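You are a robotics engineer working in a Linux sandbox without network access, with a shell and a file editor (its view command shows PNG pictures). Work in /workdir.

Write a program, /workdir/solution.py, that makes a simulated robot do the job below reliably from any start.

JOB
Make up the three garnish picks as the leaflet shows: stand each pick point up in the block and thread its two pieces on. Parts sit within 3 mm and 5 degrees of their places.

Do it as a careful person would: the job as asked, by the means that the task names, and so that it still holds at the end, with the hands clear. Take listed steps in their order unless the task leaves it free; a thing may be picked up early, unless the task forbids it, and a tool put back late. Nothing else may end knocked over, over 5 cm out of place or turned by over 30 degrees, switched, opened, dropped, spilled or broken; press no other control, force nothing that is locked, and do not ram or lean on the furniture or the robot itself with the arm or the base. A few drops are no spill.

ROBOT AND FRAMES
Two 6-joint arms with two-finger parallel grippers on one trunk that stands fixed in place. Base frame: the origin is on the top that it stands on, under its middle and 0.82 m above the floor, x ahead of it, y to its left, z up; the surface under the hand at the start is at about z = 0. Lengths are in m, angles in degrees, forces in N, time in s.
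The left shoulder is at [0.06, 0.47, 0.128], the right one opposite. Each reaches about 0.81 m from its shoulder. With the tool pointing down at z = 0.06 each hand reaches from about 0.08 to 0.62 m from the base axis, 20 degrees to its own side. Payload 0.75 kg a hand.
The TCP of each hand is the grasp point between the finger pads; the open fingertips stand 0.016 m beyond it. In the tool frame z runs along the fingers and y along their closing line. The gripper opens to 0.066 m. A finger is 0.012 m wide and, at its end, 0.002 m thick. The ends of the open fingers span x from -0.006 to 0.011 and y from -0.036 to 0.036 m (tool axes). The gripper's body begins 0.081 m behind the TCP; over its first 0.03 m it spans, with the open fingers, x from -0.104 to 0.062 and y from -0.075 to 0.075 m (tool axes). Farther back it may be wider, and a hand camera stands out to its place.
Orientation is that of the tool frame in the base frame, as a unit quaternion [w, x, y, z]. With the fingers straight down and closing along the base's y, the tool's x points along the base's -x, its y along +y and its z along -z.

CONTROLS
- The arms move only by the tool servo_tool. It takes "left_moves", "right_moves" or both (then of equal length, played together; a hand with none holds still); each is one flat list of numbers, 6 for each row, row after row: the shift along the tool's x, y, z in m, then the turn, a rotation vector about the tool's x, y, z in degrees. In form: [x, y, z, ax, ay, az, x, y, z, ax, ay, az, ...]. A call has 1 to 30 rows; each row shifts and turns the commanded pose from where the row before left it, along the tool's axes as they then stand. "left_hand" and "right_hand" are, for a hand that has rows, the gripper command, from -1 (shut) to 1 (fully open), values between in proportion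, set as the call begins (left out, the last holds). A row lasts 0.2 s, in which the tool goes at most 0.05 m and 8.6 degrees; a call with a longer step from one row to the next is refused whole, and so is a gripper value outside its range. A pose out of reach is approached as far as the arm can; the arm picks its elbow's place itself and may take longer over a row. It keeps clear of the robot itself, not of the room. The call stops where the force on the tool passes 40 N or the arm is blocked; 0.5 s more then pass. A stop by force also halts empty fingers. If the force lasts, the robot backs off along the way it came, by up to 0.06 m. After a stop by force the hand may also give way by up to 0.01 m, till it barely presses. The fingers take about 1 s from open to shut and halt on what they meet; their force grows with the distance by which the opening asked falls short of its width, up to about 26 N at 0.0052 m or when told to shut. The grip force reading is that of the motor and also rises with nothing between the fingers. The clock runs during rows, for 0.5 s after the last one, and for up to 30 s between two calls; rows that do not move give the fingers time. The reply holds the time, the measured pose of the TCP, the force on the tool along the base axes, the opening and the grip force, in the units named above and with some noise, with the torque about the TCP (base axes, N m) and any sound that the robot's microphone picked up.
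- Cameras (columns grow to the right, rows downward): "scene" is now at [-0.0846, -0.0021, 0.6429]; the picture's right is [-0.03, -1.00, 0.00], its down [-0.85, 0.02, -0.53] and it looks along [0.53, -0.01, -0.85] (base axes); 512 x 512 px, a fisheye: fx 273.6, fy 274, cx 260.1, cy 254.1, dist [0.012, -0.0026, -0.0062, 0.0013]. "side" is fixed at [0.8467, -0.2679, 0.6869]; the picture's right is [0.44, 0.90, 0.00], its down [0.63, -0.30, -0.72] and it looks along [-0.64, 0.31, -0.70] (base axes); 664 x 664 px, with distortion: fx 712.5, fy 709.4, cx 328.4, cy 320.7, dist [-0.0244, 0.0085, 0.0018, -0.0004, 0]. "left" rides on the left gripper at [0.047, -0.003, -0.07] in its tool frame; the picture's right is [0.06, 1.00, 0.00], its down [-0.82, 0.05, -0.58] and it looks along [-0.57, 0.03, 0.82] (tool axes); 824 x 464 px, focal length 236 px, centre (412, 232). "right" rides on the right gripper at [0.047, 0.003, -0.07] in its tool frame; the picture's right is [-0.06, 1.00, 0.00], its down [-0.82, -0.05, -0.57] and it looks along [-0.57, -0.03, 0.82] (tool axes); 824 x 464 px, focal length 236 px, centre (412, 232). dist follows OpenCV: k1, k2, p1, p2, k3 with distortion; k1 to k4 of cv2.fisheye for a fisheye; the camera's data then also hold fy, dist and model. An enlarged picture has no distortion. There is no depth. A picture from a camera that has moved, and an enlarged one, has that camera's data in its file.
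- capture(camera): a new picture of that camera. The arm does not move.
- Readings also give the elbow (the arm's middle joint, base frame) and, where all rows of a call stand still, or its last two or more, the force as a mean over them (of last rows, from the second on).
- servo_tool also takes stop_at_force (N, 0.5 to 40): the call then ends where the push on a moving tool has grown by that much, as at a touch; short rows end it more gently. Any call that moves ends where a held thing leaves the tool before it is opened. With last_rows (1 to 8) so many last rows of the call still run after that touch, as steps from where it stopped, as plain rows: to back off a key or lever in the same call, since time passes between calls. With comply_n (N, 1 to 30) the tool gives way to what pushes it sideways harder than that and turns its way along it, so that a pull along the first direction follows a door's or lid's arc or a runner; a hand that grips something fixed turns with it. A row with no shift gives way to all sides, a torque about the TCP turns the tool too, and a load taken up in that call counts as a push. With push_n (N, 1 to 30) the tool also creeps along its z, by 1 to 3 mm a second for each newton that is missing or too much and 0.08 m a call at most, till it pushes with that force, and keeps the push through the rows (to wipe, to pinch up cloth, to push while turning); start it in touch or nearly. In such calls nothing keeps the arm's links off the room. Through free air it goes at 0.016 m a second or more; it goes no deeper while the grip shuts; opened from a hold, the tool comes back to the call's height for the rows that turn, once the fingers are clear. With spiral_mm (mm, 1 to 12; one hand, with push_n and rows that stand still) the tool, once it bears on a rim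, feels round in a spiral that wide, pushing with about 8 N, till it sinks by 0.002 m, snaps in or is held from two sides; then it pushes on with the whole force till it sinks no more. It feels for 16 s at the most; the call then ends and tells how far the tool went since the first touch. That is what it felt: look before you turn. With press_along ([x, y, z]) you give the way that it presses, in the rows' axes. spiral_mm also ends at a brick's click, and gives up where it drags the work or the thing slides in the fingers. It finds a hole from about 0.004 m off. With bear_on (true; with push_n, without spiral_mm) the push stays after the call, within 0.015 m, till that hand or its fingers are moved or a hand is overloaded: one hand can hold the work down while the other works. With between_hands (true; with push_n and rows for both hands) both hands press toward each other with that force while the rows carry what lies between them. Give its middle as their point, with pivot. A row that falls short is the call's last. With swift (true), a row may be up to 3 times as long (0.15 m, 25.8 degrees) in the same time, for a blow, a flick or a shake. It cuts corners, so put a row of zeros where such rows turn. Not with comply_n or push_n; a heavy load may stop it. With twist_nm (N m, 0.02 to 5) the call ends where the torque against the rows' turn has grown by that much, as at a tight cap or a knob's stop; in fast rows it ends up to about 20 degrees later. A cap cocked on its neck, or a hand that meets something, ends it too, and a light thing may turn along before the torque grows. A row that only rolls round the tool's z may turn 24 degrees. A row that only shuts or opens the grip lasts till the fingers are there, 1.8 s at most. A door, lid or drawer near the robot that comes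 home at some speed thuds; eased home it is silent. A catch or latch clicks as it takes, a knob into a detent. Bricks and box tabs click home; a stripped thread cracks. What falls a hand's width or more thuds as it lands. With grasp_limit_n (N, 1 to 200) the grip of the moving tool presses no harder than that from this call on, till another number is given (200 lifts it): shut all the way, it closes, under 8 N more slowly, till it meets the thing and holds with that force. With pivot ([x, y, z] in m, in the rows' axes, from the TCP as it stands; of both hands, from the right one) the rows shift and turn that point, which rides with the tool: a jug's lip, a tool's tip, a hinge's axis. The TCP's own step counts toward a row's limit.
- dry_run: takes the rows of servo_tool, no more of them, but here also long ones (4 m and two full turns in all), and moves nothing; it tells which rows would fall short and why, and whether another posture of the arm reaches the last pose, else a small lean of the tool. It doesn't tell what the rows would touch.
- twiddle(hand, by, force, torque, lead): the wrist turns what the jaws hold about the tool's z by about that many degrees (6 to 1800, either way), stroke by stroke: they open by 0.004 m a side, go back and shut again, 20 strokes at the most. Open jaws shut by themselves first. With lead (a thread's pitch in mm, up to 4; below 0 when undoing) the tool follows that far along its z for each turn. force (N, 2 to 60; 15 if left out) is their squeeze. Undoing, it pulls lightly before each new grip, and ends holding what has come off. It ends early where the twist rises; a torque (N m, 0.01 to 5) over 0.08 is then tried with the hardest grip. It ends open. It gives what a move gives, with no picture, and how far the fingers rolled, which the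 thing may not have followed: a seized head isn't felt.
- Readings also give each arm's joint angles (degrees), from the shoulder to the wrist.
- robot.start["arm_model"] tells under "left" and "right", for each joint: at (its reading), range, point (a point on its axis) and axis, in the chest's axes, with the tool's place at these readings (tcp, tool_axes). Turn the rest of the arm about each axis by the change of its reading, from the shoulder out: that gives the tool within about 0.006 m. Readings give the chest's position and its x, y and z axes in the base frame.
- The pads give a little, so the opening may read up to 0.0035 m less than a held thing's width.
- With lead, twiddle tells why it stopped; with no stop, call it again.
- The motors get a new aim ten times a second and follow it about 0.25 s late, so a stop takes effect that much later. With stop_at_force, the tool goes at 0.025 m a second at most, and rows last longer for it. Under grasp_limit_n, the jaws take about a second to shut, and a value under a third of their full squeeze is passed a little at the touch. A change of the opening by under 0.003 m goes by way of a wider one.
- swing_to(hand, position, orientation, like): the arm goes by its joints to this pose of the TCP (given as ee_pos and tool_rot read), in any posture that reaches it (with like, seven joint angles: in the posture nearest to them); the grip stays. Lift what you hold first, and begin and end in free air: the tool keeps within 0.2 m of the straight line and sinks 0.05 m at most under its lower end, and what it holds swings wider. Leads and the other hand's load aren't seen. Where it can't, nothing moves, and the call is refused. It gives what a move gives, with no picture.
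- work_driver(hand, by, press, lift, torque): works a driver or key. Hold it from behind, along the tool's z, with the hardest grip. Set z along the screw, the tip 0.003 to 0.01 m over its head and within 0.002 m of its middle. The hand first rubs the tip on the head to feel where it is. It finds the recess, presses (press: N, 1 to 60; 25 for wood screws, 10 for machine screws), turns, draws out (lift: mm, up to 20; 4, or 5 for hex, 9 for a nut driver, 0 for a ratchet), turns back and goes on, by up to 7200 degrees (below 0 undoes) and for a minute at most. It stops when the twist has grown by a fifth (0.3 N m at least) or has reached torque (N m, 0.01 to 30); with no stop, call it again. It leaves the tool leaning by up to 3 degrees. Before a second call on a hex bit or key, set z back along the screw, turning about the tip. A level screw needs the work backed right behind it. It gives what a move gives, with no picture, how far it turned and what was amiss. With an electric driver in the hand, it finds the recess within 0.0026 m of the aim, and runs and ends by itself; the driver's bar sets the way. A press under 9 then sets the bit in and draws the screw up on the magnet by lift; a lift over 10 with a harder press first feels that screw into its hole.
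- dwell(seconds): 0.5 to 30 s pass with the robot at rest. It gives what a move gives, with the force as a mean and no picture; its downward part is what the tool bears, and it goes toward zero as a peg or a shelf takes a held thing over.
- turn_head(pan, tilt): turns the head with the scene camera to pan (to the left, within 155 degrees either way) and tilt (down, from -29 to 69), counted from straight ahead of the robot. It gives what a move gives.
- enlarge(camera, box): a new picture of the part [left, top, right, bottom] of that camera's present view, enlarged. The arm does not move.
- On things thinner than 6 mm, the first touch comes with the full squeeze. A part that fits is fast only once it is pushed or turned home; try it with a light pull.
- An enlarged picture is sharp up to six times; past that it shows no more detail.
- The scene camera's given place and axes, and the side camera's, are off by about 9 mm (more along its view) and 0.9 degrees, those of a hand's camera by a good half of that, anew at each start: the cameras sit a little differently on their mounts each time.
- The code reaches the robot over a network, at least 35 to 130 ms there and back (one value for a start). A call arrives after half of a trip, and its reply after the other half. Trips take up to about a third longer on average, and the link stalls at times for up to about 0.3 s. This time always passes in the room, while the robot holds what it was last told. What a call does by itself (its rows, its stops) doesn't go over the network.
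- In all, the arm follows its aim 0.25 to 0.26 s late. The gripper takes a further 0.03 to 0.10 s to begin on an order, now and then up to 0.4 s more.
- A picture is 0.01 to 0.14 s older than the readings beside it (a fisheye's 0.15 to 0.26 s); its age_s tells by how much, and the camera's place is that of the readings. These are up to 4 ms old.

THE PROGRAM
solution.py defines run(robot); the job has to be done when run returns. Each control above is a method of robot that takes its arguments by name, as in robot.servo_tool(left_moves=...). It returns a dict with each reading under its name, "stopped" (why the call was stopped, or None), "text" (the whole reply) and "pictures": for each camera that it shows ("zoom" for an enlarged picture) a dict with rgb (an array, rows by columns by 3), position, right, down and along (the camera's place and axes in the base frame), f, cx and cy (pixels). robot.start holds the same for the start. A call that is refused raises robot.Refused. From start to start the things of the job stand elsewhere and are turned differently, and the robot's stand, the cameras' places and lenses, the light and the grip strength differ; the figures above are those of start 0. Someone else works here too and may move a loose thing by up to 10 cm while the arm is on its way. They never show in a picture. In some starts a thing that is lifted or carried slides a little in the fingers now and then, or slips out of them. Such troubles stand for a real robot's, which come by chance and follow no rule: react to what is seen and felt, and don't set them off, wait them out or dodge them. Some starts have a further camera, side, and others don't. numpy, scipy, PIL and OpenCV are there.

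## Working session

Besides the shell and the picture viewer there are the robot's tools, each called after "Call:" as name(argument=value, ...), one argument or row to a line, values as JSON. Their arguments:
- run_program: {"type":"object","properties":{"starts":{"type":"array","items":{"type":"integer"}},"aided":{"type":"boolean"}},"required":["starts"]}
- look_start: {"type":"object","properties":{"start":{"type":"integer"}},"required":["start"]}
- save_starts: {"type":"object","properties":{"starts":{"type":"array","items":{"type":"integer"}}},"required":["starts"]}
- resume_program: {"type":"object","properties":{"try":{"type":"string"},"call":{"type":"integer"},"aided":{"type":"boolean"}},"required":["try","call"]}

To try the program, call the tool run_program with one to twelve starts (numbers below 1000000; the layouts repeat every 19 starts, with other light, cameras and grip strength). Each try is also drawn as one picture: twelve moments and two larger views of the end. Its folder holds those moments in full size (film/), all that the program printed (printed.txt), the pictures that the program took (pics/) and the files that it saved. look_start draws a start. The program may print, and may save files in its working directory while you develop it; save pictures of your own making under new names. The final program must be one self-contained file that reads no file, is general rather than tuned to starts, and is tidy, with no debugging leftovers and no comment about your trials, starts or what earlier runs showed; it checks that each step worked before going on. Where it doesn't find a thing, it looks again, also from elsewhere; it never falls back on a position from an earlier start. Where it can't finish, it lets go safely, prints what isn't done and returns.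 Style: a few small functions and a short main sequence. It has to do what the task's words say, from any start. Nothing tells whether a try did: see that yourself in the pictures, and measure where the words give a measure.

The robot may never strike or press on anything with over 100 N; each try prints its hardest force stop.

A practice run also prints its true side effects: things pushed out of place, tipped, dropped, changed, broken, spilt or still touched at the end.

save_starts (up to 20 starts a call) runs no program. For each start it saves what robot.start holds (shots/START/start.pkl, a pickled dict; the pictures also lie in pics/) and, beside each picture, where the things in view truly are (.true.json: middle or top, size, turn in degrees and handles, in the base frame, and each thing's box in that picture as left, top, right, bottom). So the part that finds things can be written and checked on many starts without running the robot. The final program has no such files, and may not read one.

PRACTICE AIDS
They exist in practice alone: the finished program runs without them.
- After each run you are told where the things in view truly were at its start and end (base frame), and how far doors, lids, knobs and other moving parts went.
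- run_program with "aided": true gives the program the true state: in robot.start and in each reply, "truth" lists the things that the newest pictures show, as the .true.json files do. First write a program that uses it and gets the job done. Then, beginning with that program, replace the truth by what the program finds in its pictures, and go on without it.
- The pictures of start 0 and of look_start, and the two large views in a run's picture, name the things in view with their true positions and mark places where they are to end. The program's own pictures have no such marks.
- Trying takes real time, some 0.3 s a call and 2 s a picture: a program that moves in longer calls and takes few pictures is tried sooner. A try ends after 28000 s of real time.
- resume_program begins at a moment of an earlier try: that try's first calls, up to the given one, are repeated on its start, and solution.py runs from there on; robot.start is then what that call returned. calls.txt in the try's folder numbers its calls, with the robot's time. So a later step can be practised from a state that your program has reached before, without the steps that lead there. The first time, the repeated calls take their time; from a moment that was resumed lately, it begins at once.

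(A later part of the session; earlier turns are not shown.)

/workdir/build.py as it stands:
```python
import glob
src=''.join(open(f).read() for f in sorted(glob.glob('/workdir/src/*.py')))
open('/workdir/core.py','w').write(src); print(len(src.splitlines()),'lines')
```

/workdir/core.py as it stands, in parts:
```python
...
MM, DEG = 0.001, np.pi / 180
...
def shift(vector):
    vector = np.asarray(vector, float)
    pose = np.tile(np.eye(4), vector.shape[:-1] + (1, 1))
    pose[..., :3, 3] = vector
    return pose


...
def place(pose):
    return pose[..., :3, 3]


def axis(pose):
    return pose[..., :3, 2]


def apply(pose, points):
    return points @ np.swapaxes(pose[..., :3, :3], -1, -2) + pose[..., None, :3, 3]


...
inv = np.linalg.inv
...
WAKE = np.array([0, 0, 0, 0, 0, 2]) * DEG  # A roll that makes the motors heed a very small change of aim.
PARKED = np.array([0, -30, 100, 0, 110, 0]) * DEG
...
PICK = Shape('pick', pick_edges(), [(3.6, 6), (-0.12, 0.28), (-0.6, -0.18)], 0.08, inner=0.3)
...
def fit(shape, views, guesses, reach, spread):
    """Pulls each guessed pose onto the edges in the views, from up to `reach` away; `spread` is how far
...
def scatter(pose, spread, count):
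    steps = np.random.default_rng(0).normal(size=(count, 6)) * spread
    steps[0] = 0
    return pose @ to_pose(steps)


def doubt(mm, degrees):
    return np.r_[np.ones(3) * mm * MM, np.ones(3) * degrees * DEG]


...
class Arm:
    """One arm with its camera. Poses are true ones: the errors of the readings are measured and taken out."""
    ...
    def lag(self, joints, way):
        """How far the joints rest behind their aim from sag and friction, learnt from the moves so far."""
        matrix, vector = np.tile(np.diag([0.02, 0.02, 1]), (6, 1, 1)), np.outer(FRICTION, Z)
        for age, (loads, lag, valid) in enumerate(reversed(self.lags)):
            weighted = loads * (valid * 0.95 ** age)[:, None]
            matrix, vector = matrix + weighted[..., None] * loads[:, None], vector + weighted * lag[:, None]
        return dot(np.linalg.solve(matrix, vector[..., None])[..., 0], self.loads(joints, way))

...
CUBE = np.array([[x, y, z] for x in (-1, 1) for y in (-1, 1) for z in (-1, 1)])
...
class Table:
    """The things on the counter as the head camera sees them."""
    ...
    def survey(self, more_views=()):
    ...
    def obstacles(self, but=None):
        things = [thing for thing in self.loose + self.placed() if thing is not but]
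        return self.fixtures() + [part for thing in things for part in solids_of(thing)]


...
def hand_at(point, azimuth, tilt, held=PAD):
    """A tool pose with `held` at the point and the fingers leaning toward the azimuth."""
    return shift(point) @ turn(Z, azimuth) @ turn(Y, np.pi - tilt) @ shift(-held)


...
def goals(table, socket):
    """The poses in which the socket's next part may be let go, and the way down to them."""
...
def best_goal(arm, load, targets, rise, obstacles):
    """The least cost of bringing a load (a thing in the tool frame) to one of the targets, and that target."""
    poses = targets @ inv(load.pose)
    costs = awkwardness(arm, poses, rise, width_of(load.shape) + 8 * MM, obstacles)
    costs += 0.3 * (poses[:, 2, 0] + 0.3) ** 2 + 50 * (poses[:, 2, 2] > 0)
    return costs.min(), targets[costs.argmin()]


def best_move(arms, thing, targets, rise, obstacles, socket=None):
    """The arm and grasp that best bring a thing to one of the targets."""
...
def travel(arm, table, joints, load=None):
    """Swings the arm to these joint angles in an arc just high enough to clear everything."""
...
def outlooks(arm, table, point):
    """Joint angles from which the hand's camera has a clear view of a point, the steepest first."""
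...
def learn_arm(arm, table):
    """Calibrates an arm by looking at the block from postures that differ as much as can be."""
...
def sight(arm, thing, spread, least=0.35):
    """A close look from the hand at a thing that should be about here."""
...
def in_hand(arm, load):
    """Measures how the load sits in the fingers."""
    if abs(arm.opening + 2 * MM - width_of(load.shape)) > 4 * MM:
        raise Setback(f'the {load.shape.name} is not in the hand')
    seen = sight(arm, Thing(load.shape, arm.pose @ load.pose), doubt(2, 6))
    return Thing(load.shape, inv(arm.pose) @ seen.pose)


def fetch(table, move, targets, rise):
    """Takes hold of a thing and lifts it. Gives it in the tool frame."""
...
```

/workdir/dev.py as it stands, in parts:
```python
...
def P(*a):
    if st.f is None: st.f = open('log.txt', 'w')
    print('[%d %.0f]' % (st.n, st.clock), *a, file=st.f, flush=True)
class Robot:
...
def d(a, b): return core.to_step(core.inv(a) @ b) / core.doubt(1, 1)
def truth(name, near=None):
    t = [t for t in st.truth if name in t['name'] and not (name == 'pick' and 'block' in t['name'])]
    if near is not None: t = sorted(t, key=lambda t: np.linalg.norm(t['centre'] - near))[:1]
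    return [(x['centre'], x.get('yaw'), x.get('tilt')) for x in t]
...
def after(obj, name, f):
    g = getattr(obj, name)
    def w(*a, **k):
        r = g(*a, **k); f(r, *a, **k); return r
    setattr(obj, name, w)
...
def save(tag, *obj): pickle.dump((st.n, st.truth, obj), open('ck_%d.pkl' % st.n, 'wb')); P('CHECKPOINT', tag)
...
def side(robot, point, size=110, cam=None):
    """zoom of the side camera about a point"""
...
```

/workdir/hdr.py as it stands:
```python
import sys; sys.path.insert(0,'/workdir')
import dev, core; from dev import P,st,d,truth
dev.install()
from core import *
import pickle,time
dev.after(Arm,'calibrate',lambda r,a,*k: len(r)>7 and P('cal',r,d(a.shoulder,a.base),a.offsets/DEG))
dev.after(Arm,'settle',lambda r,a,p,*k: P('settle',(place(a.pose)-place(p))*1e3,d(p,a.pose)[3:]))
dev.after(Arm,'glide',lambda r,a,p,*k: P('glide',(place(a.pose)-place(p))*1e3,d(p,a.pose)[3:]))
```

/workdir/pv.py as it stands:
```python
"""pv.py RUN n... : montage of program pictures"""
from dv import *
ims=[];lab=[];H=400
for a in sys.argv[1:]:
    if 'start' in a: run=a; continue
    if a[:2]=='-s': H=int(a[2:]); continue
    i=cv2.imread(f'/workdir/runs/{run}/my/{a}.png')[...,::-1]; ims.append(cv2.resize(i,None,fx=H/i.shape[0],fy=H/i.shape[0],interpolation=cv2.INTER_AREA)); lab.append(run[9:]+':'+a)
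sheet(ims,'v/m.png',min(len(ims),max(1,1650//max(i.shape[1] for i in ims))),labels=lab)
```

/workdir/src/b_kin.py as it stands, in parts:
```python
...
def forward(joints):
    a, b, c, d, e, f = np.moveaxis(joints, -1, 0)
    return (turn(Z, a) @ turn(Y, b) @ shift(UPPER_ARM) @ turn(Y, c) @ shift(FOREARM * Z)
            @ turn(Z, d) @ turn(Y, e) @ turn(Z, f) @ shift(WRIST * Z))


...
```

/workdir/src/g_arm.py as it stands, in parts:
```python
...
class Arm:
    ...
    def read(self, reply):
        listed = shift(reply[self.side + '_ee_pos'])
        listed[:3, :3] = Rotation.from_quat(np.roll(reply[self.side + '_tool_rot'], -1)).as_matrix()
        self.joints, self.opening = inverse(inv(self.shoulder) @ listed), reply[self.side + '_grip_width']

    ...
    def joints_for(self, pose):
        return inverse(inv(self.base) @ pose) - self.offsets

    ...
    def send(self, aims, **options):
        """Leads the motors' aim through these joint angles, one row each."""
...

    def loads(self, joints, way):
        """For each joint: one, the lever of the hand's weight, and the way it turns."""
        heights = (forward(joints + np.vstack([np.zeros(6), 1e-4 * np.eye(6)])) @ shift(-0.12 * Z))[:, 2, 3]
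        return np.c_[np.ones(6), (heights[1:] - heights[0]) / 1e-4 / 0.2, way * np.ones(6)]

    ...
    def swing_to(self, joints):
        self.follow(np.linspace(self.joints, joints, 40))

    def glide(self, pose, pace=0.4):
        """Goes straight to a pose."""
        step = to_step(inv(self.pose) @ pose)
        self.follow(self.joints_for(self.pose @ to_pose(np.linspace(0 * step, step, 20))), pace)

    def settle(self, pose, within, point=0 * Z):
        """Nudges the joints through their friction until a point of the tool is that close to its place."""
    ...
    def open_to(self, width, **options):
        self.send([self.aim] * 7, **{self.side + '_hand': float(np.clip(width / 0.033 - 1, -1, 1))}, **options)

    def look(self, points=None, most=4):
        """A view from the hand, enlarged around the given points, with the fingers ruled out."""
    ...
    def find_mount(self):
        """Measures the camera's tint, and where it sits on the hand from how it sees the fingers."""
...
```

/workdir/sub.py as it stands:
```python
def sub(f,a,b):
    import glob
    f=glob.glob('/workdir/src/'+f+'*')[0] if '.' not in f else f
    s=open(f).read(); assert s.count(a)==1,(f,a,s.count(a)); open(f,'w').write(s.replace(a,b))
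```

Call:
resume_program(
  try="013_start0",
  call=90,
  aided=true,
)

```text
start 0: the program crashed; ended at 223 s after 17 calls; force stops 0; side effects: gp pick2 is still touched; picture: runs/014_start0/film.png
truly, at the start (base frame, m): pick block middle [0.31, 0.02, 0.028], turned -90.0 degrees; bamboo pick middle [0.287, 0.166, 0.016], turned -90.0 degrees; green olive middle [0.181, 0.0, 0.013], turned -146.0 degrees; black olive middle [0.167, -0.18, 0.012], turned 93.0 degrees; bamboo pick middle [0.287, 0.208, 0.016], turned -90.0 degrees; pitted cherry middle [0.316, -0.279, 0.01], turned 8.0 degrees; pitted cherry middle [0.153, 0.059, 0.01], turned 21.0 degrees; bamboo pick middle [0.287, 0.25, 0.016], turned -90.0 degrees; pearl onion middle [0.218, -0.187, 0.02], turned 152.0 degrees; green olive middle [0.165, 0.155, 0.009], turned -41.0 degrees; teal garnish board middle [0.29, 0.02, 0.005], turned -90.0 degrees; garnish leaflet middle [0.65, -0.08, 0.133], turned -97.0 degrees; top tool unit drawer middle [0.18, -0.022, -0.128], slid to 0.0 (shut 0.0, open 0.475)
truly, at the end (base frame, m): pick block middle [0.31, 0.02, 0.028], turned -90.0 degrees; bamboo pick middle [0.287, 0.166, 0.016], turned -90.0 degrees; green olive middle [0.181, 0.0, 0.013], turned -146.0 degrees; black olive middle [0.167, -0.18, 0.012], turned 93.0 degrees; bamboo pick middle [0.287, 0.208, 0.016], turned -90.0 degrees; pitted cherry middle [0.316, -0.279, 0.01], turned 8.0 degrees; pitted cherry middle [0.153, 0.059, 0.01], turned 21.0 degrees; bamboo pick middle [0.315, 0.09, 0.1], turned -91.0 degrees; pearl onion middle [0.218, -0.187, 0.02], turned 152.0 degrees; green olive middle [0.165, 0.155, 0.009], turned -41.0 degrees; teal garnish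 board middle [0.29, 0.02, 0.005], turned -90.0 degrees; top tool unit drawer middle [0.18, -0.022, -0.128], slid to 0.0 (shut 0.0, open 0.475); tumbler middle [0.245, -0.49, 0.046], turned -90.0 degrees; coaster middle [0.26, -0.61, 0.003], turned -90.0 degrees; garnish leaflet middle [0.65, -0.08, 0.133], turned -97.0 degrees; coaster middle [0.25, -0.74, 0.003], turned -70.0 degrees
truly, parts that move: top tool unit drawer slides from 0 (shut) to 475 (open) mm: 0 at the start, 0 to 0 on the way, 0 at the end; soda button slides from 0 (shut) to 4 (open) mm: -0 at the start, -0 to -0 on the way, -0 at the end
Traceback (most recent call last):
  File "solution.py", line 22, in run
    arm.glide(shift(4*MM*Z)@g); arm.settle(g,1*MM,place(load.pose))
                                ~~~~~~~~~~^^^^^^^^^^^^^^^^^^^^^^^^^
  File "/workdir/dev.py", line 49, in w
    r = g(*a, **k); f(r, *a, **k); return r
  File "/workdir/core.py", line 481, in settle
    raise Setback(f'the {self.side} hand does not come to its place')
core.Setback: the left hand does not come to its place
```

```bash
cd /workdir && ls runs | tail -2; cat runs/014*/log.txt | grep -v "^right\|^chest\|^head\|elbow\|joint angles\|tool_rot" | cut -c1-420
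```

```text
013_start3
014_start0
[91 196] resync [ 0.04  0.71  0.56 -0.   -0.47 -0.3 ] [-0.25 -0.3  -0.31 -0.04  0.21  0.02] [-0.26 -0.21  0.39 -0.18 -0.06 -0.13] clock: 196.1
left_ee_pos: [0.2946, 0.0825, 0.1]
left_wrist_force: [1.1, -0.1, 0.3]
left_ft_torque: [0.02, 0.0, -0.04]
left_grip_width: 0.0109
left_finger_fo
[92 197] resync [-0.04  0.14 -0.03 -0.06  0.22 -0.08] [-0.21 -0.44 -0.28  0.03 -0.    0.1 ] [-0.26 -0.21  0.39 -0.18 -0.06 -0.13] clock: 196.9
left_ee_pos: [0.2944, 0.083, 0.0992]
left_wrist_force: [0.2, 0.4, 1.2]
left_ft_torque: [-0.02, -0.04, -0.05]
left_grip_width: 0.0109
left_finge
[94 199]   fit#0 sight<in_hand pick 0.81 [ 0.31 -0.46  0.53 -0.09 -0.1  -1.45]
[95 201] glide [-5.34  1.21 -6.39] [-0.31  0.73  0.85]
[107 223] SETBACK the left hand does not come to its place
```

```bash
cd /workdir && python - <<'E'
from sub import sub
sub('g_','''    def loads(''','''    def set_aim(self, aim):
        """Gives the motors their aim outright; rows can only shift it."""
        pose = self.shoulder @ forward(aim)
        self.read(self.robot.swing_to(hand=self.side, position=place(pose).tolist(),
                                      orientation=np.roll(Rotation.from_matrix(pose[:3, :3]).as_quat(), 1).tolist()))
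        self.aim = aim

    def loads(''')
E
python build.py; cat hdr.py > solution.py && cat >> solution.py <<'E'
dev.after(Arm,'follow',lambda r,a,p,*k: P('follow err',(a.joints-p[-1])/DEG,'lag',a.lags[-1][1]/DEG,'way',a.lags[-1][0][:,2].round(1),a.lags[-1][0][1:5,1]))
def run(robot):
    robot=dev.Robot(robot)
    arms=[Arm(robot,h) for h in ('left','right')]
    for a in arms: a.set_aim(a.joints); a.swing_to(PARKED); a.find_mount()
    table=Table(robot); table.survey()
    for a in arms: learn_arm(a,table)
    table.survey()
    dev.save('cal',arms,table)
    arm=arms[0]; g=hand_at(np.array([.3,.1,.12]),0.,45*DEG)
    travel(arm,table,arm.joints_for(g))
    j=arm.joints; arm.set_aim(arm.aim); arm.send([arm.aim]*5); P('resync',(arm.joints-j)/DEG)
    for k in range(4):
        arm.glide(shift(.04*Z)@g); arm.glide(g)
    a0=arm.aim.copy()
    for k in range(6): arm.read(robot.dwell(seconds=.5)); P('dwell',(arm.joints-a0)/DEG)
    for k in list(range(1,11))+list(range(9,-11,-1)):
        arm.set_aim(a0+k*.1*DEG); j=arm.joints; arm.read(robot.dwell(seconds=1)); P('step',k,(j-a0)/DEG,(arm.joints-a0)/DEG)
E
```

```text
823 lines
```

Call:
run_program(
  starts=[0],
  aided=true,
)

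```text
start 0: the program ran to its end; ended at 269 s after 151 calls; force stops 0; side effects: none; picture: runs/015_start0/film.png
truly, at the start (base frame, m): pick block middle [0.31, 0.02, 0.028], turned -90.0 degrees; bamboo pick middle [0.287, 0.166, 0.016], turned -90.0 degrees; green olive middle [0.181, 0.0, 0.013], turned -146.0 degrees; black olive middle [0.167, -0.18, 0.012], turned 93.0 degrees; bamboo pick middle [0.287, 0.208, 0.016], turned -90.0 degrees; pitted cherry middle [0.316, -0.279, 0.01], turned 8.0 degrees; pitted cherry middle [0.153, 0.059, 0.01], turned 21.0 degrees; bamboo pick middle [0.287, 0.25, 0.016], turned -90.0 degrees; pearl onion middle [0.218, -0.187, 0.02], turned 152.0 degrees; green olive middle [0.165, 0.155, 0.009], turned -41.0 degrees; teal garnish board middle [0.29, 0.02, 0.005], turned -90.0 degrees; garnish leaflet middle [0.65, -0.08, 0.133], turned -97.0 degrees; top tool unit drawer middle [0.18, -0.022, -0.128], slid to 0.0 (shut 0.0, open 0.475)
truly, at the end (base frame, m): pick block middle [0.31, 0.02, 0.028], turned -90.0 degrees; bamboo pick middle [0.287, 0.166, 0.016], turned -90.0 degrees; green olive middle [0.181, 0.0, 0.013], turned -146.0 degrees; black olive middle [0.167, -0.18, 0.012], turned 93.0 degrees; bamboo pick middle [0.287, 0.208, 0.016], turned -90.0 degrees; pitted cherry middle [0.316, -0.279, 0.01], turned 8.0 degrees; pitted cherry middle [0.153, 0.059, 0.01], turned 21.0 degrees; bamboo pick middle [0.287, 0.25, 0.016], turned -90.0 degrees; pearl onion middle [0.218, -0.187, 0.02], turned 152.0 degrees; green olive middle [0.165, 0.155, 0.009], turned -41.0 degrees; teal garnish board middle [0.29, 0.02, 0.005], turned -90.0 degrees; tumbler middle [0.245,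 -0.49, 0.046], turned -90.0 degrees; top tool unit drawer middle [0.18, -0.022, -0.128], slid to 0.0 (shut 0.0, open 0.475); coaster middle [0.26, -0.61, 0.003], turned -90.0 degrees; garnish leaflet middle [0.65, -0.08, 0.133], turned -97.0 degrees; coaster middle [0.25, -0.74, 0.003], turned -70.0 degrees
truly, parts that move: top tool unit drawer slides from 0 (shut) to 475 (open) mm: 0 at the start, 0 to 0 on the way, 0 at the end; soda button slides from 0 (shut) to 4 (open) mm: -0 at the start, -0 to -0 on the way, -0 at the end
```

```bash
cd /workdir && grep -v "fit#" runs/015*/log.txt | sed '14,24d' | cut -c1-200
```

```text
[2 6] follow err [-0.85 -0.23  0.23  0.24  0.35 -0.88] lag [ 1.1  -0.32  0.12 -0.22 -0.25  1.08] way [ 1.  -1.   1.   0.1  1.   1. ] [-0.92 -1.41  0.    0.  ]
[5 12] follow err [0.68 0.24 0.33 0.01 0.   0.68] lag [-0.93 -0.79  0.02 -0.02 -0.1  -0.88] way [-1.  -1.   1.  -0.1 -1.  -1. ] [-0.92 -1.41  0.    0.  ]
[23 31] follow err [ 0.92  0.33  2.35  0.01 -1.35  1.02] lag [-0.37  0.64 -2.94 -0.02  0.92 -0.28] way [-1.   1.  -1.  -0.2 -1.  -0.5] [-2.7  -1.49  0.    0.  ]
[25 36] follow err [ 0.72  1.21  0.07  0.33 -0.79  0.86] lag [ 0.2  -1.61 -0.42 -0.43  0.37  0.2 ] way [ 1. -1.  1. -1. -1.  1.] [-2.2  -1.48 -0.28  0.04]
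[27 40] follow err [ 0.29 -0.09 -0.5  -1.34  0.95  1.31] lag [-0.57 -0.78 -0.13  1.15 -0.8  -1.12] way [-1. -1.  1.  1. -1. -1.] [-1.56 -1.68 -0.02 -0.28]
[30 47] follow err [-0.23  1.17 -1.34  1.08 -0.47  0.01] lag [-0.18 -0.48 -1.18  0.24  0.16  0.48] way [-1.  1. -1.  1.  1.  1.] [-2.22 -1.54  0.16 -0.07]
[32 53] follow err [ 0.28  0.73 -1.51  0.29  0.43  0.14] lag [ 0.29 -0.84 -0.36 -0.51 -0.23  0.34] way [ 1.  1. -1. -1.  1.  1.] [-2.69 -1.39 -0.27  0.05]
[35 63] follow err [-0.18  0.22 -0.13  0.36  0.05 -0.8 ] lag [-0.16 -1.34 -0.08  0.21 -0.25 -0.06] way [-1. -1.  1.  1. -1. -1.] [-1.91 -1.53  0.12 -0.09]
[38 73] follow err [ 0.35 -0.21  0.36  0.21 -0.46  0.23] lag [ 0.12 -0.17 -1.65 -0.59  0.46 -0.71] way [ 1.  1. -1. -1.  1. -1.] [-2.64 -1.41 -0.23  0.04]
[40 77] follow err [ 0.15 -0.03 -0.05 -0.01 -0.13  0.03] lag [-0.45 -1.26 -0.21  0.43 -0.12 -0.58] way [-1. -1.  1.  1. -1. -1.] [-2.08 -1.62  0.12 -0.11]
[41 77] cal [0.56 1.22 2.62 1.23 0.58 1.66 0.89 0.47] [18.75 -8.43 -1.68 -0.16 -0.47 -0.13] [-0.9   0.44 -0.2  -1.26  2.06  0.35]
[42 83] follow err [ 0.11  0.21  0.05 -0.63 -0.24 -0.37] lag [ 0.26 -1.37 -0.23  0.14 -0.01 -0.19] way [ 1. -1.  1. -1. -1. -1.] [-1.95 -1.54 -0.12 -0.13]
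[43 83] cal [0.58 1.2  2.68 1.05 0.67 1.75 1.01 0.51 0.89] [18.5  -8.55 -1.71 -0.16 -0.48 -0.13] [-0.87  0.42 -0.19 -1.26  2.05  0.37]
[66 150] cal [0.78 0.68 1.25 0.72 1.16 2.12 0.72 0.58 1.09] [-5.58 -9.72 -0.6  -0.26  0.55 -0.07] [-0.46 -0.46 -0.29 -1.84  1.58 -0.29]
[67 156] follow err [ 0.85 -0.1  -0.26 -0.13  0.02  1.03] lag [-1.11 -0.72  0.15 -0.23  0.05 -1.38] way [-1. -1.  1. -1.  1. -1.] [-0.92 -1.41  0.    0.  ]
[74 156] CHECKPOINT cal
[75 166] follow err [-0.14  0.49 -0.16 -0.33  0.48  0.22] lag [-0.2  -0.33  0.08  0.83 -0.32 -0.71] way [-1.  1.  1.  1. -1. -1.] [-1.92 -1.39  0.24  0.06]
[77 168] resync [ 0.02  0.06  0.12  0.15 -0.37 -0.16]
[78 171] follow err [ 0.08 -0.04 -0.63 -0.07 -0.12  0.69] lag [ 0.09 -1.1  -0.81  0.3   0.23 -0.33] way [ 0.6 -1.  -1.  -1.   1.   1. ] [-1.92 -1.47  0.26  0.03]
[78 171] glide [ 0.84 -2.75  3.45] [ 0.52 -0.06  0.15]
[79 174] follow err [ 0.11  0.45 -0.43 -0.03  0.15  0.29] lag [-0.28 -0.46  0.35  0.67 -0.19 -0.82] way [-0.5  1.   1.   1.  -1.  -1. ] [-1.92 -1.39  0.24  0.06]
[79 174] glide [ 1.16 -1.19 -0.89] [-0.24 -0.01  0.22]
[80 176] follow err [ 0.06  0.23 -0.05  0.16 -0.09  0.11] lag [-0.16 -1.34 -1.23  0.12  0.22  0.09] way [-0.3 -1.  -1.  -1.   1.   1. ] [-1.92 -1.47  0.26  0.03]
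[80 176] glide [ 0.82 -0.5  -1.03] [-0.06 -0.09  0.26]
[81 179] follow err [ 0.09  0.18  0.38  0.62 -0.04 -0.51] lag [-0.25 -0.3  -0.34  0.02 -0.04 -0.07] way [-0.5  1.   1.   1.  -1.  -1. ] [-1.92 -1.39  0.24  0.06]
[81 179] glide [ 1.49  1.63 -1.91] [-0.29 -0.4   0.1 ]
[82 182] follow err [ 0.1   0.06 -0.17 -0.21 -0.06  0.45] lag [-0.18 -1.21 -1.09  0.37  0.2  -0.27] way [-0.2 -1.  -1.  -1.   1.   1. ] [-1.92 -1.47  0.26  0.03]
[82 182] glide [ 0.27 -0.52  0.03] [0.05 0.18 0.22]
[83 184] follow err [ 0.06  0.04  0.16  0.22 -0.06 -0.18] lag [-0.25 -0.2  -0.22  0.32 -0.01 -0.32] way [-0.6  1.   1.   1.  -1.  -1. ] [-1.92 -1.39  0.24  0.06]
[83 184] glide [ 0.64  0.63 -0.67] [-0.07 -0.13  0.02]
[84 187] follow err [ 0.07  0.08 -0.13  0.05  0.25  0.17] lag [-0.11 -1.24 -1.09  0.17 -0.09 -0.06] way [-0.1 -1.  -1.  -1.   1.   1. ] [-1.92 -1.47  0.26  0.03]
[84 187] glide [0.78 0.49 0.36] [-0.25 -0.09  0.09]
[85 189] follow err [ 0.04  0.07  0.11 -0.08 -0.1  -0.03] lag [-0.21 -0.24 -0.21  0.57  0.03 -0.44] way [-0.5  1.   1.   1.  -1.  -1. ] [-1.92 -1.39  0.24  0.06]
[85 189] glide [-0.08  0.43 -1.28] [-0.07  0.13  0.02]
[86 190] dwell [ 0.18  0.31  0.17 -0.6   0.11  0.35]
[87 192] dwell [ 0.21  0.23  0.33 -0.52 -0.1   0.34]
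[88 193] dwell [ 0.19  0.32  0.27 -0.54 -0.01  0.36]
[89 194] dwell [ 0.18  0.31  0.32 -0.52 -0.02  0.31]
[90 195] dwell [ 0.17  0.38  0.27 -0.55  0.07  0.35]
[91 196] dwell [ 0.17  0.37  0.3  -0.54  0.06  0.33]
[93 198] step 1 [ 0.15  0.42  0.29 -0.52  0.05  0.28] [ 0.15  0.4   0.37 -0.49 -0.03  0.32]
[95 201] step 2 [0.15 0.6  0.42 0.13 0.2  0.09] [0.16 0.6  0.49 0.16 0.16 0.03]
[97 203] step 3 [0.14 0.77 0.46 0.13 0.39 0.07] [0.16 0.76 0.52 0.15 0.34 0.04]
[99 206] step 4 [0.15 0.84 0.56 0.19 0.34 0.07] [0.15 0.84 0.63 0.22 0.3  0.02]
[101 208] step 5 [ 0.19  0.77  0.75  0.25  0.25 -0.01] [0.25 0.74 0.76 0.08 0.18 0.13]
[103 211] step 6 [0.17 1.02 0.68 0.19 0.62 0.21] [0.2  1.   0.78 0.24 0.51 0.26]
[105 213] step 7 [0.43 0.99 0.83 0.26 0.47 0.31] [0.44 1.05 0.81 0.26 0.54 0.34]
[107 215] step 8 [0.47 1.14 0.89 0.26 0.68 0.49] [0.43 1.19 0.95 0.4  0.73 0.47]
[109 218] step 9 [0.61 1.16 1.   0.42 0.87 0.81] [0.61 1.25 0.95 0.38 1.04 0.88]
[111 220] step 10 [0.61 1.23 1.18 0.49 0.88 0.78] [0.57 1.26 1.27 0.63 0.92 0.76]
[113 223] step 9 [0.59 1.26 1.29 0.65 0.9  0.75] [0.68 1.34 1.19 0.49 0.97 0.84]
[115 225] step 8 [0.69 1.26 1.29 0.54 0.68 0.83] [0.71 1.27 1.3  0.55 0.66 0.82]
[117 228] step 7 [0.69 1.25 1.37 0.57 0.64 0.76] [0.68 1.36 1.19 0.49 0.84 0.78]
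[119 230] step 6 [0.68 1.25 1.3  0.31 0.58 0.79] [0.64 1.34 1.15 0.23 0.79 0.78]
[121 232] step 5 [0.69 1.28 1.17 0.05 0.78 0.82] [0.64 1.34 1.15 0.31 0.54 0.76]
[123 235] step 4 [0.65 1.33 1.17 0.33 0.46 0.34] [0.65 1.31 1.12 0.32 0.44 0.24]
[125 237] step 3 [0.58 1.28 1.06 0.26 0.54 0.29] [0.52 1.28 0.99 0.23 0.58 0.42]
[127 240] step 2 [ 0.56  1.27  1.06 -0.11  0.15  0.33] [ 0.54  1.25  1.01 -0.13  0.14  0.23]
[129 242] step 1 [ 0.45  1.3   0.93 -0.11  0.08  0.24] [ 0.44  1.26  0.93 -0.11  0.01  0.21]
[131 245] step 0 [ 0.35  1.23  0.79 -0.2   0.17  0.31] [ 0.33  1.18  0.75 -0.22  0.14  0.32]
[133 247] step -1 [ 0.3   1.12  0.75 -0.2  -0.39  0.22] [ 0.24  1.14  0.72 -0.1  -0.31  0.13]
[135 249] step -2 [ 0.03  1.17  0.66 -0.13 -0.25 -0.02] [ 0.08  1.06  0.67 -0.24 -0.4   0.2 ]
[137 252] step -3 [ 0.03  1.1   0.64 -0.1  -0.41 -0.31] [ 0.04  1.05  0.56 -0.26 -0.43 -0.29]
[139 254] step -4 [-0.26  1.02  0.53 -0.33 -0.23 -0.33] [-0.3   1.06  0.36 -0.4  -0.09 -0.33]
[141 257] step -5 [-0.33  0.98  0.44 -0.33 -0.33 -0.63] [-0.34  0.98  0.33 -0.38 -0.25 -0.53]
[143 259] step -6 [-0.33  0.85  0.3  -0.44 -0.63 -0.46] [-0.36  0.86  0.19 -0.5  -0.51 -0.49]
[145 262] step -7 [-0.35  0.8   0.01 -1.13 -0.64 -0.56] [-0.39  0.78 -0.07 -1.16 -0.62 -0.65]
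[147 264] step -8 [-0.37  0.76 -0.21 -1.35 -0.55 -0.44] [-0.42  0.73 -0.19 -1.21 -0.59 -0.58]
[149 266] step -9 [-0.39  0.53 -0.13 -1.29 -0.9  -0.45] [-0.45  0.52 -0.14 -1.17 -0.88 -0.68]
[151 269] step -10 [-0.58  0.4  -0.21 -1.29 -1.04 -0.62] [-0.65  0.4  -0.25 -1.2  -0.95 -0.68]
```

```bash
cd /workdir && cat hdr.py > solution.py && cat >> solution.py <<'E'
def run(robot):
    robot=dev.Robot(robot)
    arm=Arm(robot,'left'); r=Arm(robot,'right'); r.swing_to(PARKED); arm.set_aim(arm.joints)
    def show(t): P(t,(arm.aim-arm.joints)/DEG,(place(forward(arm.aim))-place(forward(arm.joints)))*1e3)
    for j in (PARKED,arm.joints_for(hand_at(np.array([.3,.1,.14]),0.,45*DEG)),arm.joints_for(hand_at(np.array([.3,.3,.1]),0.,-45*DEG)),PARKED):
        arm.swing_to(j); show('there')
        for k in range(2): arm.read(robot.dwell(seconds=1)); show(' dwell')
        for k in range(2): arm.send([arm.aim]*5); show(' still')
        for k in range(2): arm.send([arm.aim+WAKE]+[arm.aim]*5); show(' kick')
        for k in range(2): arm.set_aim(arm.aim); show(' set')
        arm.send([arm.aim]*5); show(' still')
E
```

```text
(no output)
```

Call:
run_program(
  starts=[0],
  aided=true,
)

```text
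start 0: the program ran to its end; ended at 81 s after 42 calls; force stops 0; side effects: none; picture: runs/016_start0/film.png
truly, at the start (base frame, m): pick block middle [0.31, 0.02, 0.028], turned -90.0 degrees; bamboo pick middle [0.287, 0.166, 0.016], turned -90.0 degrees; green olive middle [0.181, 0.0, 0.013], turned -146.0 degrees; black olive middle [0.167, -0.18, 0.012], turned 93.0 degrees; bamboo pick middle [0.287, 0.208, 0.016], turned -90.0 degrees; pitted cherry middle [0.316, -0.279, 0.01], turned 8.0 degrees; pitted cherry middle [0.153, 0.059, 0.01], turned 21.0 degrees; bamboo pick middle [0.287, 0.25, 0.016], turned -90.0 degrees; pearl onion middle [0.218, -0.187, 0.02], turned 152.0 degrees; green olive middle [0.165, 0.155, 0.009], turned -41.0 degrees; teal garnish board middle [0.29, 0.02, 0.005], turned -90.0 degrees; garnish leaflet middle [0.65, -0.08, 0.133], turned -97.0 degrees; top tool unit drawer middle [0.18, -0.022, -0.128], slid to 0.0 (shut 0.0, open 0.475)
truly, at the end (base frame, m): pick block middle [0.31, 0.02, 0.028], turned -90.0 degrees; bamboo pick middle [0.287, 0.166, 0.016], turned -90.0 degrees; green olive middle [0.181, 0.0, 0.013], turned -146.0 degrees; black olive middle [0.167, -0.18, 0.012], turned 93.0 degrees; bamboo pick middle [0.287, 0.208, 0.016], turned -90.0 degrees; pitted cherry middle [0.316, -0.279, 0.01], turned 8.0 degrees; pitted cherry middle [0.153, 0.059, 0.01], turned 21.0 degrees; bamboo pick middle [0.287, 0.25, 0.016], turned -90.0 degrees; pearl onion middle [0.218, -0.187, 0.02], turned 152.0 degrees; green olive middle [0.165, 0.155, 0.009], turned -41.0 degrees; tumbler middle [0.245, -0.49, 0.046], turned -90.0 degrees; shot glass middle [0.235, 0.63, 0.03], turned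 -90.0 degrees; coaster middle [0.26, -0.61, 0.003], turned -90.0 degrees; shot glass middle [0.235, 0.71, 0.03], turned -90.0 degrees; coaster middle [0.25, -0.74, 0.003], turned -70.0 degrees; soda button middle [0.065, -0.74, 0.041], slid to -0.0 (shut 0.0, open 0.004)
truly, parts that move: top tool unit drawer slides from 0 (shut) to 475 (open) mm: 0 at the start, 0 to 0 on the way, 0 at the end; soda button slides from 0 (shut) to 4 (open) mm: -0 at the start, -0 to -0 on the way, -0 at the end
```

```bash
cd /workdir && grep -v "fit#" runs/016*/log.txt | cut -c1-200
```

```text
[3 11] there [ 0.44 -0.45 -0.57  0.03  0.46  0.27] [-2.11  1.47  4.21]
[4 13]  dwell [ 0.53 -0.42 -0.63 -0.09  0.49  0.33] [-2.01  1.37  4.41]
[5 14]  dwell [ 0.53 -0.39 -0.66 -0.09  0.5   0.33] [-1.91  1.37  4.51]
[6 16]  still [ 0.5  -0.44 -0.68 -0.09  0.44  0.29] [-1.81  1.27  4.71]
[7 18]  still [ 0.47 -0.37 -0.76 -0.09  0.46  0.26] [-1.51  1.17  4.91]
[8 20]  kick [ 0.41 -0.38 -0.71 -0.1   0.31 -0.37] [-1.11  0.97  4.71]
[9 21]  kick [ 0.25 -0.43 -0.59  0.02 -0.23 -0.26] [0.39 0.87 4.21]
[10 22]  set [ 0.25 -0.36 -0.6   0.02 -0.05 -0.26] [-0.01  0.87  4.11]
[11 23]  set [ 0.25 -0.36 -0.6   0.02 -0.05 -0.26] [-0.01  0.87  4.11]
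[12 25]  still [ 0.22 -0.37 -0.58  0.02 -0.07 -0.29] [-0.01  0.77  4.01]
[13 30] there [-0.24 -0.48  0.23  0.61 -0.21 -0.47] [-0.61 -0.85  3.56]
[14 32]  dwell [-0.23 -0.49  0.16  0.58 -0.16 -0.39] [-0.51 -0.95  3.96]
[15 34]  dwell [-0.21 -0.53  0.17  0.59 -0.27 -0.41] [-0.41 -1.15  4.16]
[16 35]  still [-0.19 -0.52  0.06  0.51 -0.18 -0.39] [-0.31 -1.25  4.46]
[17 37]  still [-0.18 -0.51  0.01  0.49 -0.16 -0.35] [-0.21 -1.35  4.66]
[18 39]  kick [-0.19 -0.59 -0.04  0.42  0.01 -0.45] [-0.31 -0.95  5.46]
[19 40]  kick [-0.18 -0.6  -0.09  0.39  0.07 -0.74] [-0.21 -0.95  5.76]
[20 41]  set [-0.2  -0.6  -0.02  0.58  0.06 -0.9 ] [-0.01 -0.85  5.76]
[21 42]  set [-0.2  -0.61 -0.04  0.57  0.08 -0.87] [-0.01 -0.85  5.96]
[22 44]  still [-0.19 -0.59 -0.11  0.55  0.11 -0.82] [ 0.09 -1.05  6.16]
[23 50] there [ 0.34 -0.43 -0.66 -0.11  0.31  0.4 ] [3.28 0.19 4.62]
[24 52]  dwell [ 0.32 -0.46 -0.58 -0.12  0.26  0.4 ] [2.98 0.19 4.52]
[25 53]  dwell [ 0.34 -0.5  -0.49 -0.15  0.21  0.32] [2.78 0.29 4.42]
[26 55]  still [ 0.34 -0.58 -0.43 -0.15  0.23  0.31] [2.48 0.39 4.72]
[27 56]  still [ 0.34 -0.55 -0.43 -0.19  0.29  0.31] [2.28 0.39 4.72]
[28 58]  kick [ 0.32 -0.61 -0.42 -0.08  0.11 -0.21] [2.68 0.39 4.52]
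[29 60]  kick [ 0.25 -0.61 -0.44 -0.06  0.24 -0.3 ] [2.28 0.29 4.82]
[30 61]  set [ 0.3  -0.63 -0.4  -0.13  0.2  -0.23] [2.28 0.29 4.82]
[31 62]  set [ 0.3  -0.63 -0.4  -0.13  0.2  -0.23] [2.28 0.29 4.82]
[32 63]  still [ 0.29 -0.65 -0.37 -0.13  0.19 -0.24] [2.18 0.29 4.82]
[33 67] there [ 0.5  -0.67  0.18 -0.11 -0.2   0.48] [-1.89  1.21  1.23]
[34 69]  dwell [ 0.47 -0.64  0.12 -0.11 -0.17  0.45] [-1.79  1.11  1.43]
[35 71]  dwell [ 0.44 -0.61  0.09 -0.11 -0.16  0.42] [-1.69  1.01  1.53]
[36 72]  still [ 0.44 -0.59  0.05 -0.11 -0.15  0.54] [-1.59  1.01  1.63]
[37 74]  still [ 0.34 -0.62  0.01 -0.11 -0.19  0.44] [-1.49  0.71  1.93]
[38 76]  kick [ 0.25 -0.57 -0.02  0.01  0.02 -0.52] [-1.99  0.81  1.93]
[39 78]  kick [ 0.25 -0.59 -0.05  0.01 -0.04 -0.41] [-1.79  0.81  2.13]
[40 78]  set [ 0.25 -0.57 -0.09  0.01 -0.03 -0.41] [-1.69  0.81  2.23]
[41 79]  set [ 0.34 -0.54 -0.12 -0.11 -0.02 -0.24] [-1.59  0.71  2.33]
[42 81]  still [ 0.31 -0.48 -0.18 -0.11 -0.02 -0.27] [-1.29  0.61  2.43]
```

```bash
cd /workdir && python - <<'E'
from sub import sub
sub('g_','np.vstack([aims[1:], [aims[-1]] * 4])','np.vstack([aims[1:], aims[-1] + WAKE, [aims[-1]] * 5])')
E
python build.py; cat hdr.py > solution.py && cat >> solution.py <<'E'
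def run(robot):
    robot=dev.Robot(robot)
    arms=[Arm(robot,h) for h in ('left','right')]
    for a in arms: a.set_aim(a.joints); a.swing_to(PARKED); a.find_mount()
    table=Table(robot); table.survey()
    for a in arms: learn_arm(a,table)
    table.survey()
    dev.save('cal',arms,table)
    moves=[best_move(arms,t,*goals(table,s),table.obstacles(t),s) for t in table.loose if t.shape is PICK for s in range(3)]
    m=min(moves,key=lambda m:m.cost); arm=m.arm; tg,rise=goals(table,m.socket)
    # views of the lying pick
    for j in outlooks(arm,table,place(m.thing.pose@shift(.03*Z)))[::14][:7]:
        travel(arm,table,j); sight(arm,m.thing,doubt(3,3),0); v=arm.look(apply(m.thing.pose,CUBE*.018+.013*Z),6); fit(PICK,[v],scatter(m.thing.pose,doubt(2,2),40),3*MM,doubt(3,3))
    load=fetch(table,m,tg,rise); P('load',d(inv(m.grasp)@m.thing.pose,load.pose))
    c,target=best_goal(arm,load,tg,rise,table.obstacles())
    travel(arm,table,arm.joints_for(shift(rise)@target@inv(load.pose)),load)
    dev.save('hover',arms,table,arm,load,target,m.socket)
    arm.open_to(0,grasp_limit_n=200)
    rim=target@shift(13*MM*Z)
    for off in [(0,0),(3,0),(-3,2)]:
        load=in_hand(arm,load)
        g=rim@shift(np.r_[off,3]*MM)@inv(load.pose)
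        arm.glide(shift(4*MM*Z)@g); arm.settle(g,1*MM,place(load.pose))
        dev.side(robot,place(rim)+.02*Z)
        r=robot.servo_tool(left_moves=[0]*12,push_n=3,spiral_mm=5,press_along=(-axis(load.pose)).tolist()); arm.read(r); P(r['text']); P('pick in rim',d(rim,arm.pose@load.pose),truth('pick',place(rim)),truth('block'))
        dev.side(robot,place(rim)+.02*Z); arm.look(place(rim)[None],3)
        arm.aim=arm.joints+arm.lag(arm.joints,0)
        arm.glide(shift(40*MM*Z)@arm.pose); arm.lags.pop(); arm.set_aim(arm.aim)
E
```

```text
823 lines
```

Call:
run_program(
  starts=[0],
  aided=true,
)

```text
start 0: the program ran to its end; ended at 328 s after 146 calls; force stops 0; side effects: gp pick2 is still touched; picture: runs/017_start0/film.png
truly, at the start (base frame, m): pick block middle [0.31, 0.02, 0.028], turned -90.0 degrees; bamboo pick middle [0.287, 0.166, 0.016], turned -90.0 degrees; green olive middle [0.181, 0.0, 0.013], turned -146.0 degrees; black olive middle [0.167, -0.18, 0.012], turned 93.0 degrees; bamboo pick middle [0.287, 0.208, 0.016], turned -90.0 degrees; pitted cherry middle [0.316, -0.279, 0.01], turned 8.0 degrees; pitted cherry middle [0.153, 0.059, 0.01], turned 21.0 degrees; bamboo pick middle [0.287, 0.25, 0.016], turned -90.0 degrees; pearl onion middle [0.218, -0.187, 0.02], turned 152.0 degrees; green olive middle [0.165, 0.155, 0.009], turned -41.0 degrees; teal garnish board middle [0.29, 0.02, 0.005], turned -90.0 degrees; garnish leaflet middle [0.65, -0.08, 0.133], turned -97.0 degrees; top tool unit drawer middle [0.18, -0.022, -0.128], slid to 0.0 (shut 0.0, open 0.475)
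truly, at the end (base frame, m): pick block middle [0.31, 0.02, 0.028], turned -90.0 degrees; bamboo pick middle [0.287, 0.166, 0.016], turned -90.0 degrees; green olive middle [0.181, 0.0, 0.013], turned -146.0 degrees; black olive middle [0.167, -0.18, 0.012], turned 93.0 degrees; bamboo pick middle [0.287, 0.208, 0.016], turned -90.0 degrees; pitted cherry middle [0.316, -0.279, 0.01], turned 8.0 degrees; pitted cherry middle [0.153, 0.059, 0.01], turned 21.0 degrees; bamboo pick middle [0.317, 0.089, 0.122], turned -89.0 degrees; pearl onion middle [0.218, -0.187, 0.02], turned 152.0 degrees; green olive middle [0.165, 0.155, 0.009], turned -41.0 degrees; teal garnish board middle [0.29, 0.02, 0.005], turned -90.0 degrees; top tool unit drawer middle [0.18, -0.022, -0.128], slid to 0.0 (shut 0.0, open 0.475); tumbler middle [0.245, -0.49, 0.046], turned -90.0 degrees; coaster middle [0.26, -0.61, 0.003], turned -90.0 degrees; garnish leaflet middle [0.65, -0.08, 0.133], turned -97.0 degrees; coaster middle [0.25, -0.74, 0.003], turned -70.0 degrees
truly, parts that move: top tool unit drawer slides from 0 (shut) to 475 (open) mm: 0 at the start, 0 to 0 on the way, 0 at the end; soda button slides from 0 (shut) to 4 (open) mm: -0 at the start, -0 to -0 on the way, -0 at the end
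```

```bash
cd /workdir && sed -n '/CHECKPOINT cal/,$p' runs/017*/log.txt | grep -v "^right\|^chest\|^head\|elbow\|joint angles\|tool_rot" | cut -c1-420
```

```text
[77 172] CHECKPOINT cal
[79 181]   fit#46 sight<run pick 0.53 [ 2.05 -0.26  1.17  0.23 -1.45 -1.6 ]
[80 181]   fit#47 run<<module> pick 0.62 [ 1.62 -0.14  1.27  0.64  0.54 -1.81]
[82 187]   fit#48 sight<run pick 0.54 [ 2.76  0.24  0.87  0.35 -0.67 -1.82]
[83 187]   fit#49 run<<module> pick 0.53 [ 2.65  0.32  0.91  0.33 -0.75 -1.84]
[86 199]   fit#50 sight<run pick 0.57 [ 3.36  0.77  0.91  0.58 -1.41  0.55]
[87 199]   fit#51 run<<module> pick 0.62 [ 3.1   0.65  0.94  0.47 -1.51  0.52]
[90 211]   fit#52 sight<run pick 0.59 [ 2.08 -0.46  0.9   0.37 -0.22 -4.27]
[91 211]   fit#53 run<<module> pick 0.79 [ 2.26 -0.59  0.88  0.23 -0.42 -4.64]
[94 221]   fit#54 sight<run pick 0.63 [ 3.9   1.46  2.41  0.29 -0.15  0.41]
[95 221]   fit#55 run<<module> pick 0.66 [ 3.66  1.37  2.35  0.12 -0.11 -0.11]
[98 230]   fit#56 sight<run pick 0.59 [ 2.2  -0.51  0.73  0.34 -0.35 -3.76]
[99 230]   fit#57 run<<module> pick 0.64 [ 2.13 -0.55  0.76  0.25 -0.42 -3.54]
[101 234]   fit#58 sight<run pick 0.50 [ 4.71  0.23 -1.35  0.51  0.39 -1.21]
[102 234]   fit#59 run<<module> pick 0.52 [ 3.24  0.41 -0.45  0.53 -0.11 -1.41]
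[105 243]   fit#60 sight<fetch pick 0.56 [ 4.07  0.55 -0.09  0.43  4.06  0.51]
[106 246] glide [ 0.36 -0.32 -1.86] [ 0.06  0.05 -0.08]
[106 246] settle [ 0.36 -0.32 -1.86] [ 0.06  0.05 -0.08]
[107 249] glide [ 0.26 -0.3  -0.92] [-0.07  0.04  0.01]
[108 251] settle [ 0.39 -0.13 -0.5 ] [0.07 0.19 0.31]
[110 257] glide [ 1.47 -0.39 -0.83] [ 0.04 -0.06  0.24]
[111 257]   fit#61 sight<in_hand pick 0.81 [ 2.09 -0.23 -0.87  0.2  -0.57  0.08]
[111 257] load [ 1.41 -0.21 -0.97  0.05 -0.82  0.31]
[112 263] CHECKPOINT hover
[114 265]   fit#62 sight<in_hand pick 0.68 [-0.88 -0.23 -0.73  0.1   0.93 -1.52]
[115 268] glide [0.49 2.04 0.19] [-0.13 -0.04 -0.06]
[119 275] settle [ 0.06  0.58 -0.34] [-0.2  -0.08 -0.53]
[121 275] side pic 121
[122 282] STOPPED servo_tool stopped in row 2 (left hand): it sank and bears again, or is held from two sides; the commanded pose is now the measured one
[122 282] clock: 281.9
left_ee_pos: [0.2993, 0.0793, 0.0672]
left_wrist_force: [-0.1, 1.2, 0.7]
left_mean force: [-0.26, 1.37, 2.95]
left_ft_torque: [-0.09, -0.01, -0.02]
left_grip_width: 0.0106
left_finger_force: 26.2
left joints allow a turn about the tool's z of: [280.0, -60.0]
the left tool went since the first touch: [0.0004, 0.0004, -0.0143]
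stopped in row 2 (left hand): it sank and bears again, or is held from two sides; the commanded pose is now the measured one
[122 282] pick in rim [  2.43  -0.3  -16.42  -0.5   -1.03   1.19] [([0.318, 0.09, 0.083], -88.0, 1)] [([0.31, 0.02, 0.028], -90.0, 0)]
[123 282] side pic 123
[125 285] glide [-0.51  0.56 -2.96] [-0.46  0.24  0.5 ]
[127 286]   fit#63 sight<in_hand pick 0.75 [-0.43 -0.24  0.77 -0.34  3.46  0.88]
[128 289] glide [1.37 0.57 0.32] [-0.2   0.24 -0.32]
[130 292] settle [-0.09 -0.48  0.62] [-0.02 -0.17  0.08]
[131 292] side pic 131
[132 300] STOPPED servo_tool stopped in row 2 (left hand): it sank and bears again, or is held from two sides; the commanded pose is now the measured one
[132 300] clock: 299.7
left_ee_pos: [0.2971, 0.079, 0.0668]
left_wrist_force: [-0.7, 1.2, 1.8]
left_mean force: [-1.0, 1.12, 3.47]
left_ft_torque: [0.0, -0.01, 0.01]
left_grip_width: 0.0106
left_finger_force: 25.5
left joints allow a turn about the tool's z of: [290.0, -60.0]
the left tool went since the first touch: [-0.0008, 0.0001, -0.0139]
stopped in row 2 (left hand): it sank and bears again, or is held from two sides; the commanded pose is now the measured one
[132 300] pick in rim [  2.1   -0.5  -15.98  -0.24  -0.45   0.35] [([0.316, 0.089, 0.083], -90.0, 3)] [([0.31, 0.02, 0.028], -90.0, 0)]
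[133 300] side pic 133
[135 303] glide [-0.32  0.35 -3.  ] [-0.2   0.22  0.68]
[137 304]   fit#64 sight<in_hand pick 0.74 [ 0.15 -0.49  0.78 -0.52 -1.61  0.05]
[138 306] glide [-1.01 -0.73  0.2 ] [-0.24  0.03  0.04]
[140 310] settle [-0.24 -1.02 -0.39] [-0.03 -0.28 -0.07]
[141 310] side pic 141
[142 324] STOPPED servo_tool stopped in row 2 (left hand): it sank and bears again, or is held from two sides; the commanded pose is now the measured one
[142 324] clock: 324.2
left_ee_pos: [0.2988, 0.0783, 0.0668]
left_wrist_force: [0.3, 1.3, 2.6]
left_mean force: [-0.4, 0.93, 3.88]
left_ft_torque: [-0.04, 0.02, 0.02]
left_grip_width: 0.0106
left_finger_force: 25.9
left joints allow a turn about the tool's z of: [280.0, -60.0]
the left tool went since the first touch: [0.0046, -0.0015, -0.0152]
stopped in row 2 (left hand): it sank and bears again, or is held from two sides; the commanded pose is now the measured one
[142 324] pick in rim [  2.89  -0.39 -16.44   0.64  -0.86   1.13] [([0.318, 0.089, 0.083], -89.0, 2)] [([0.31, 0.02, 0.028], -90.0, 0)]
[143 324] side pic 143
[145 328] glide [ 0.15 -0.28 -2.69] [-0.02  0.02  0.39]
```

```bash
cd /workdir && python pv.py -s270 017_start0 121 123 131 133 141 143; cp v/m.png v/m2.png;  python fv.py -f -s820 017_start0 47 51 53 59
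```

```text
(no output)
```

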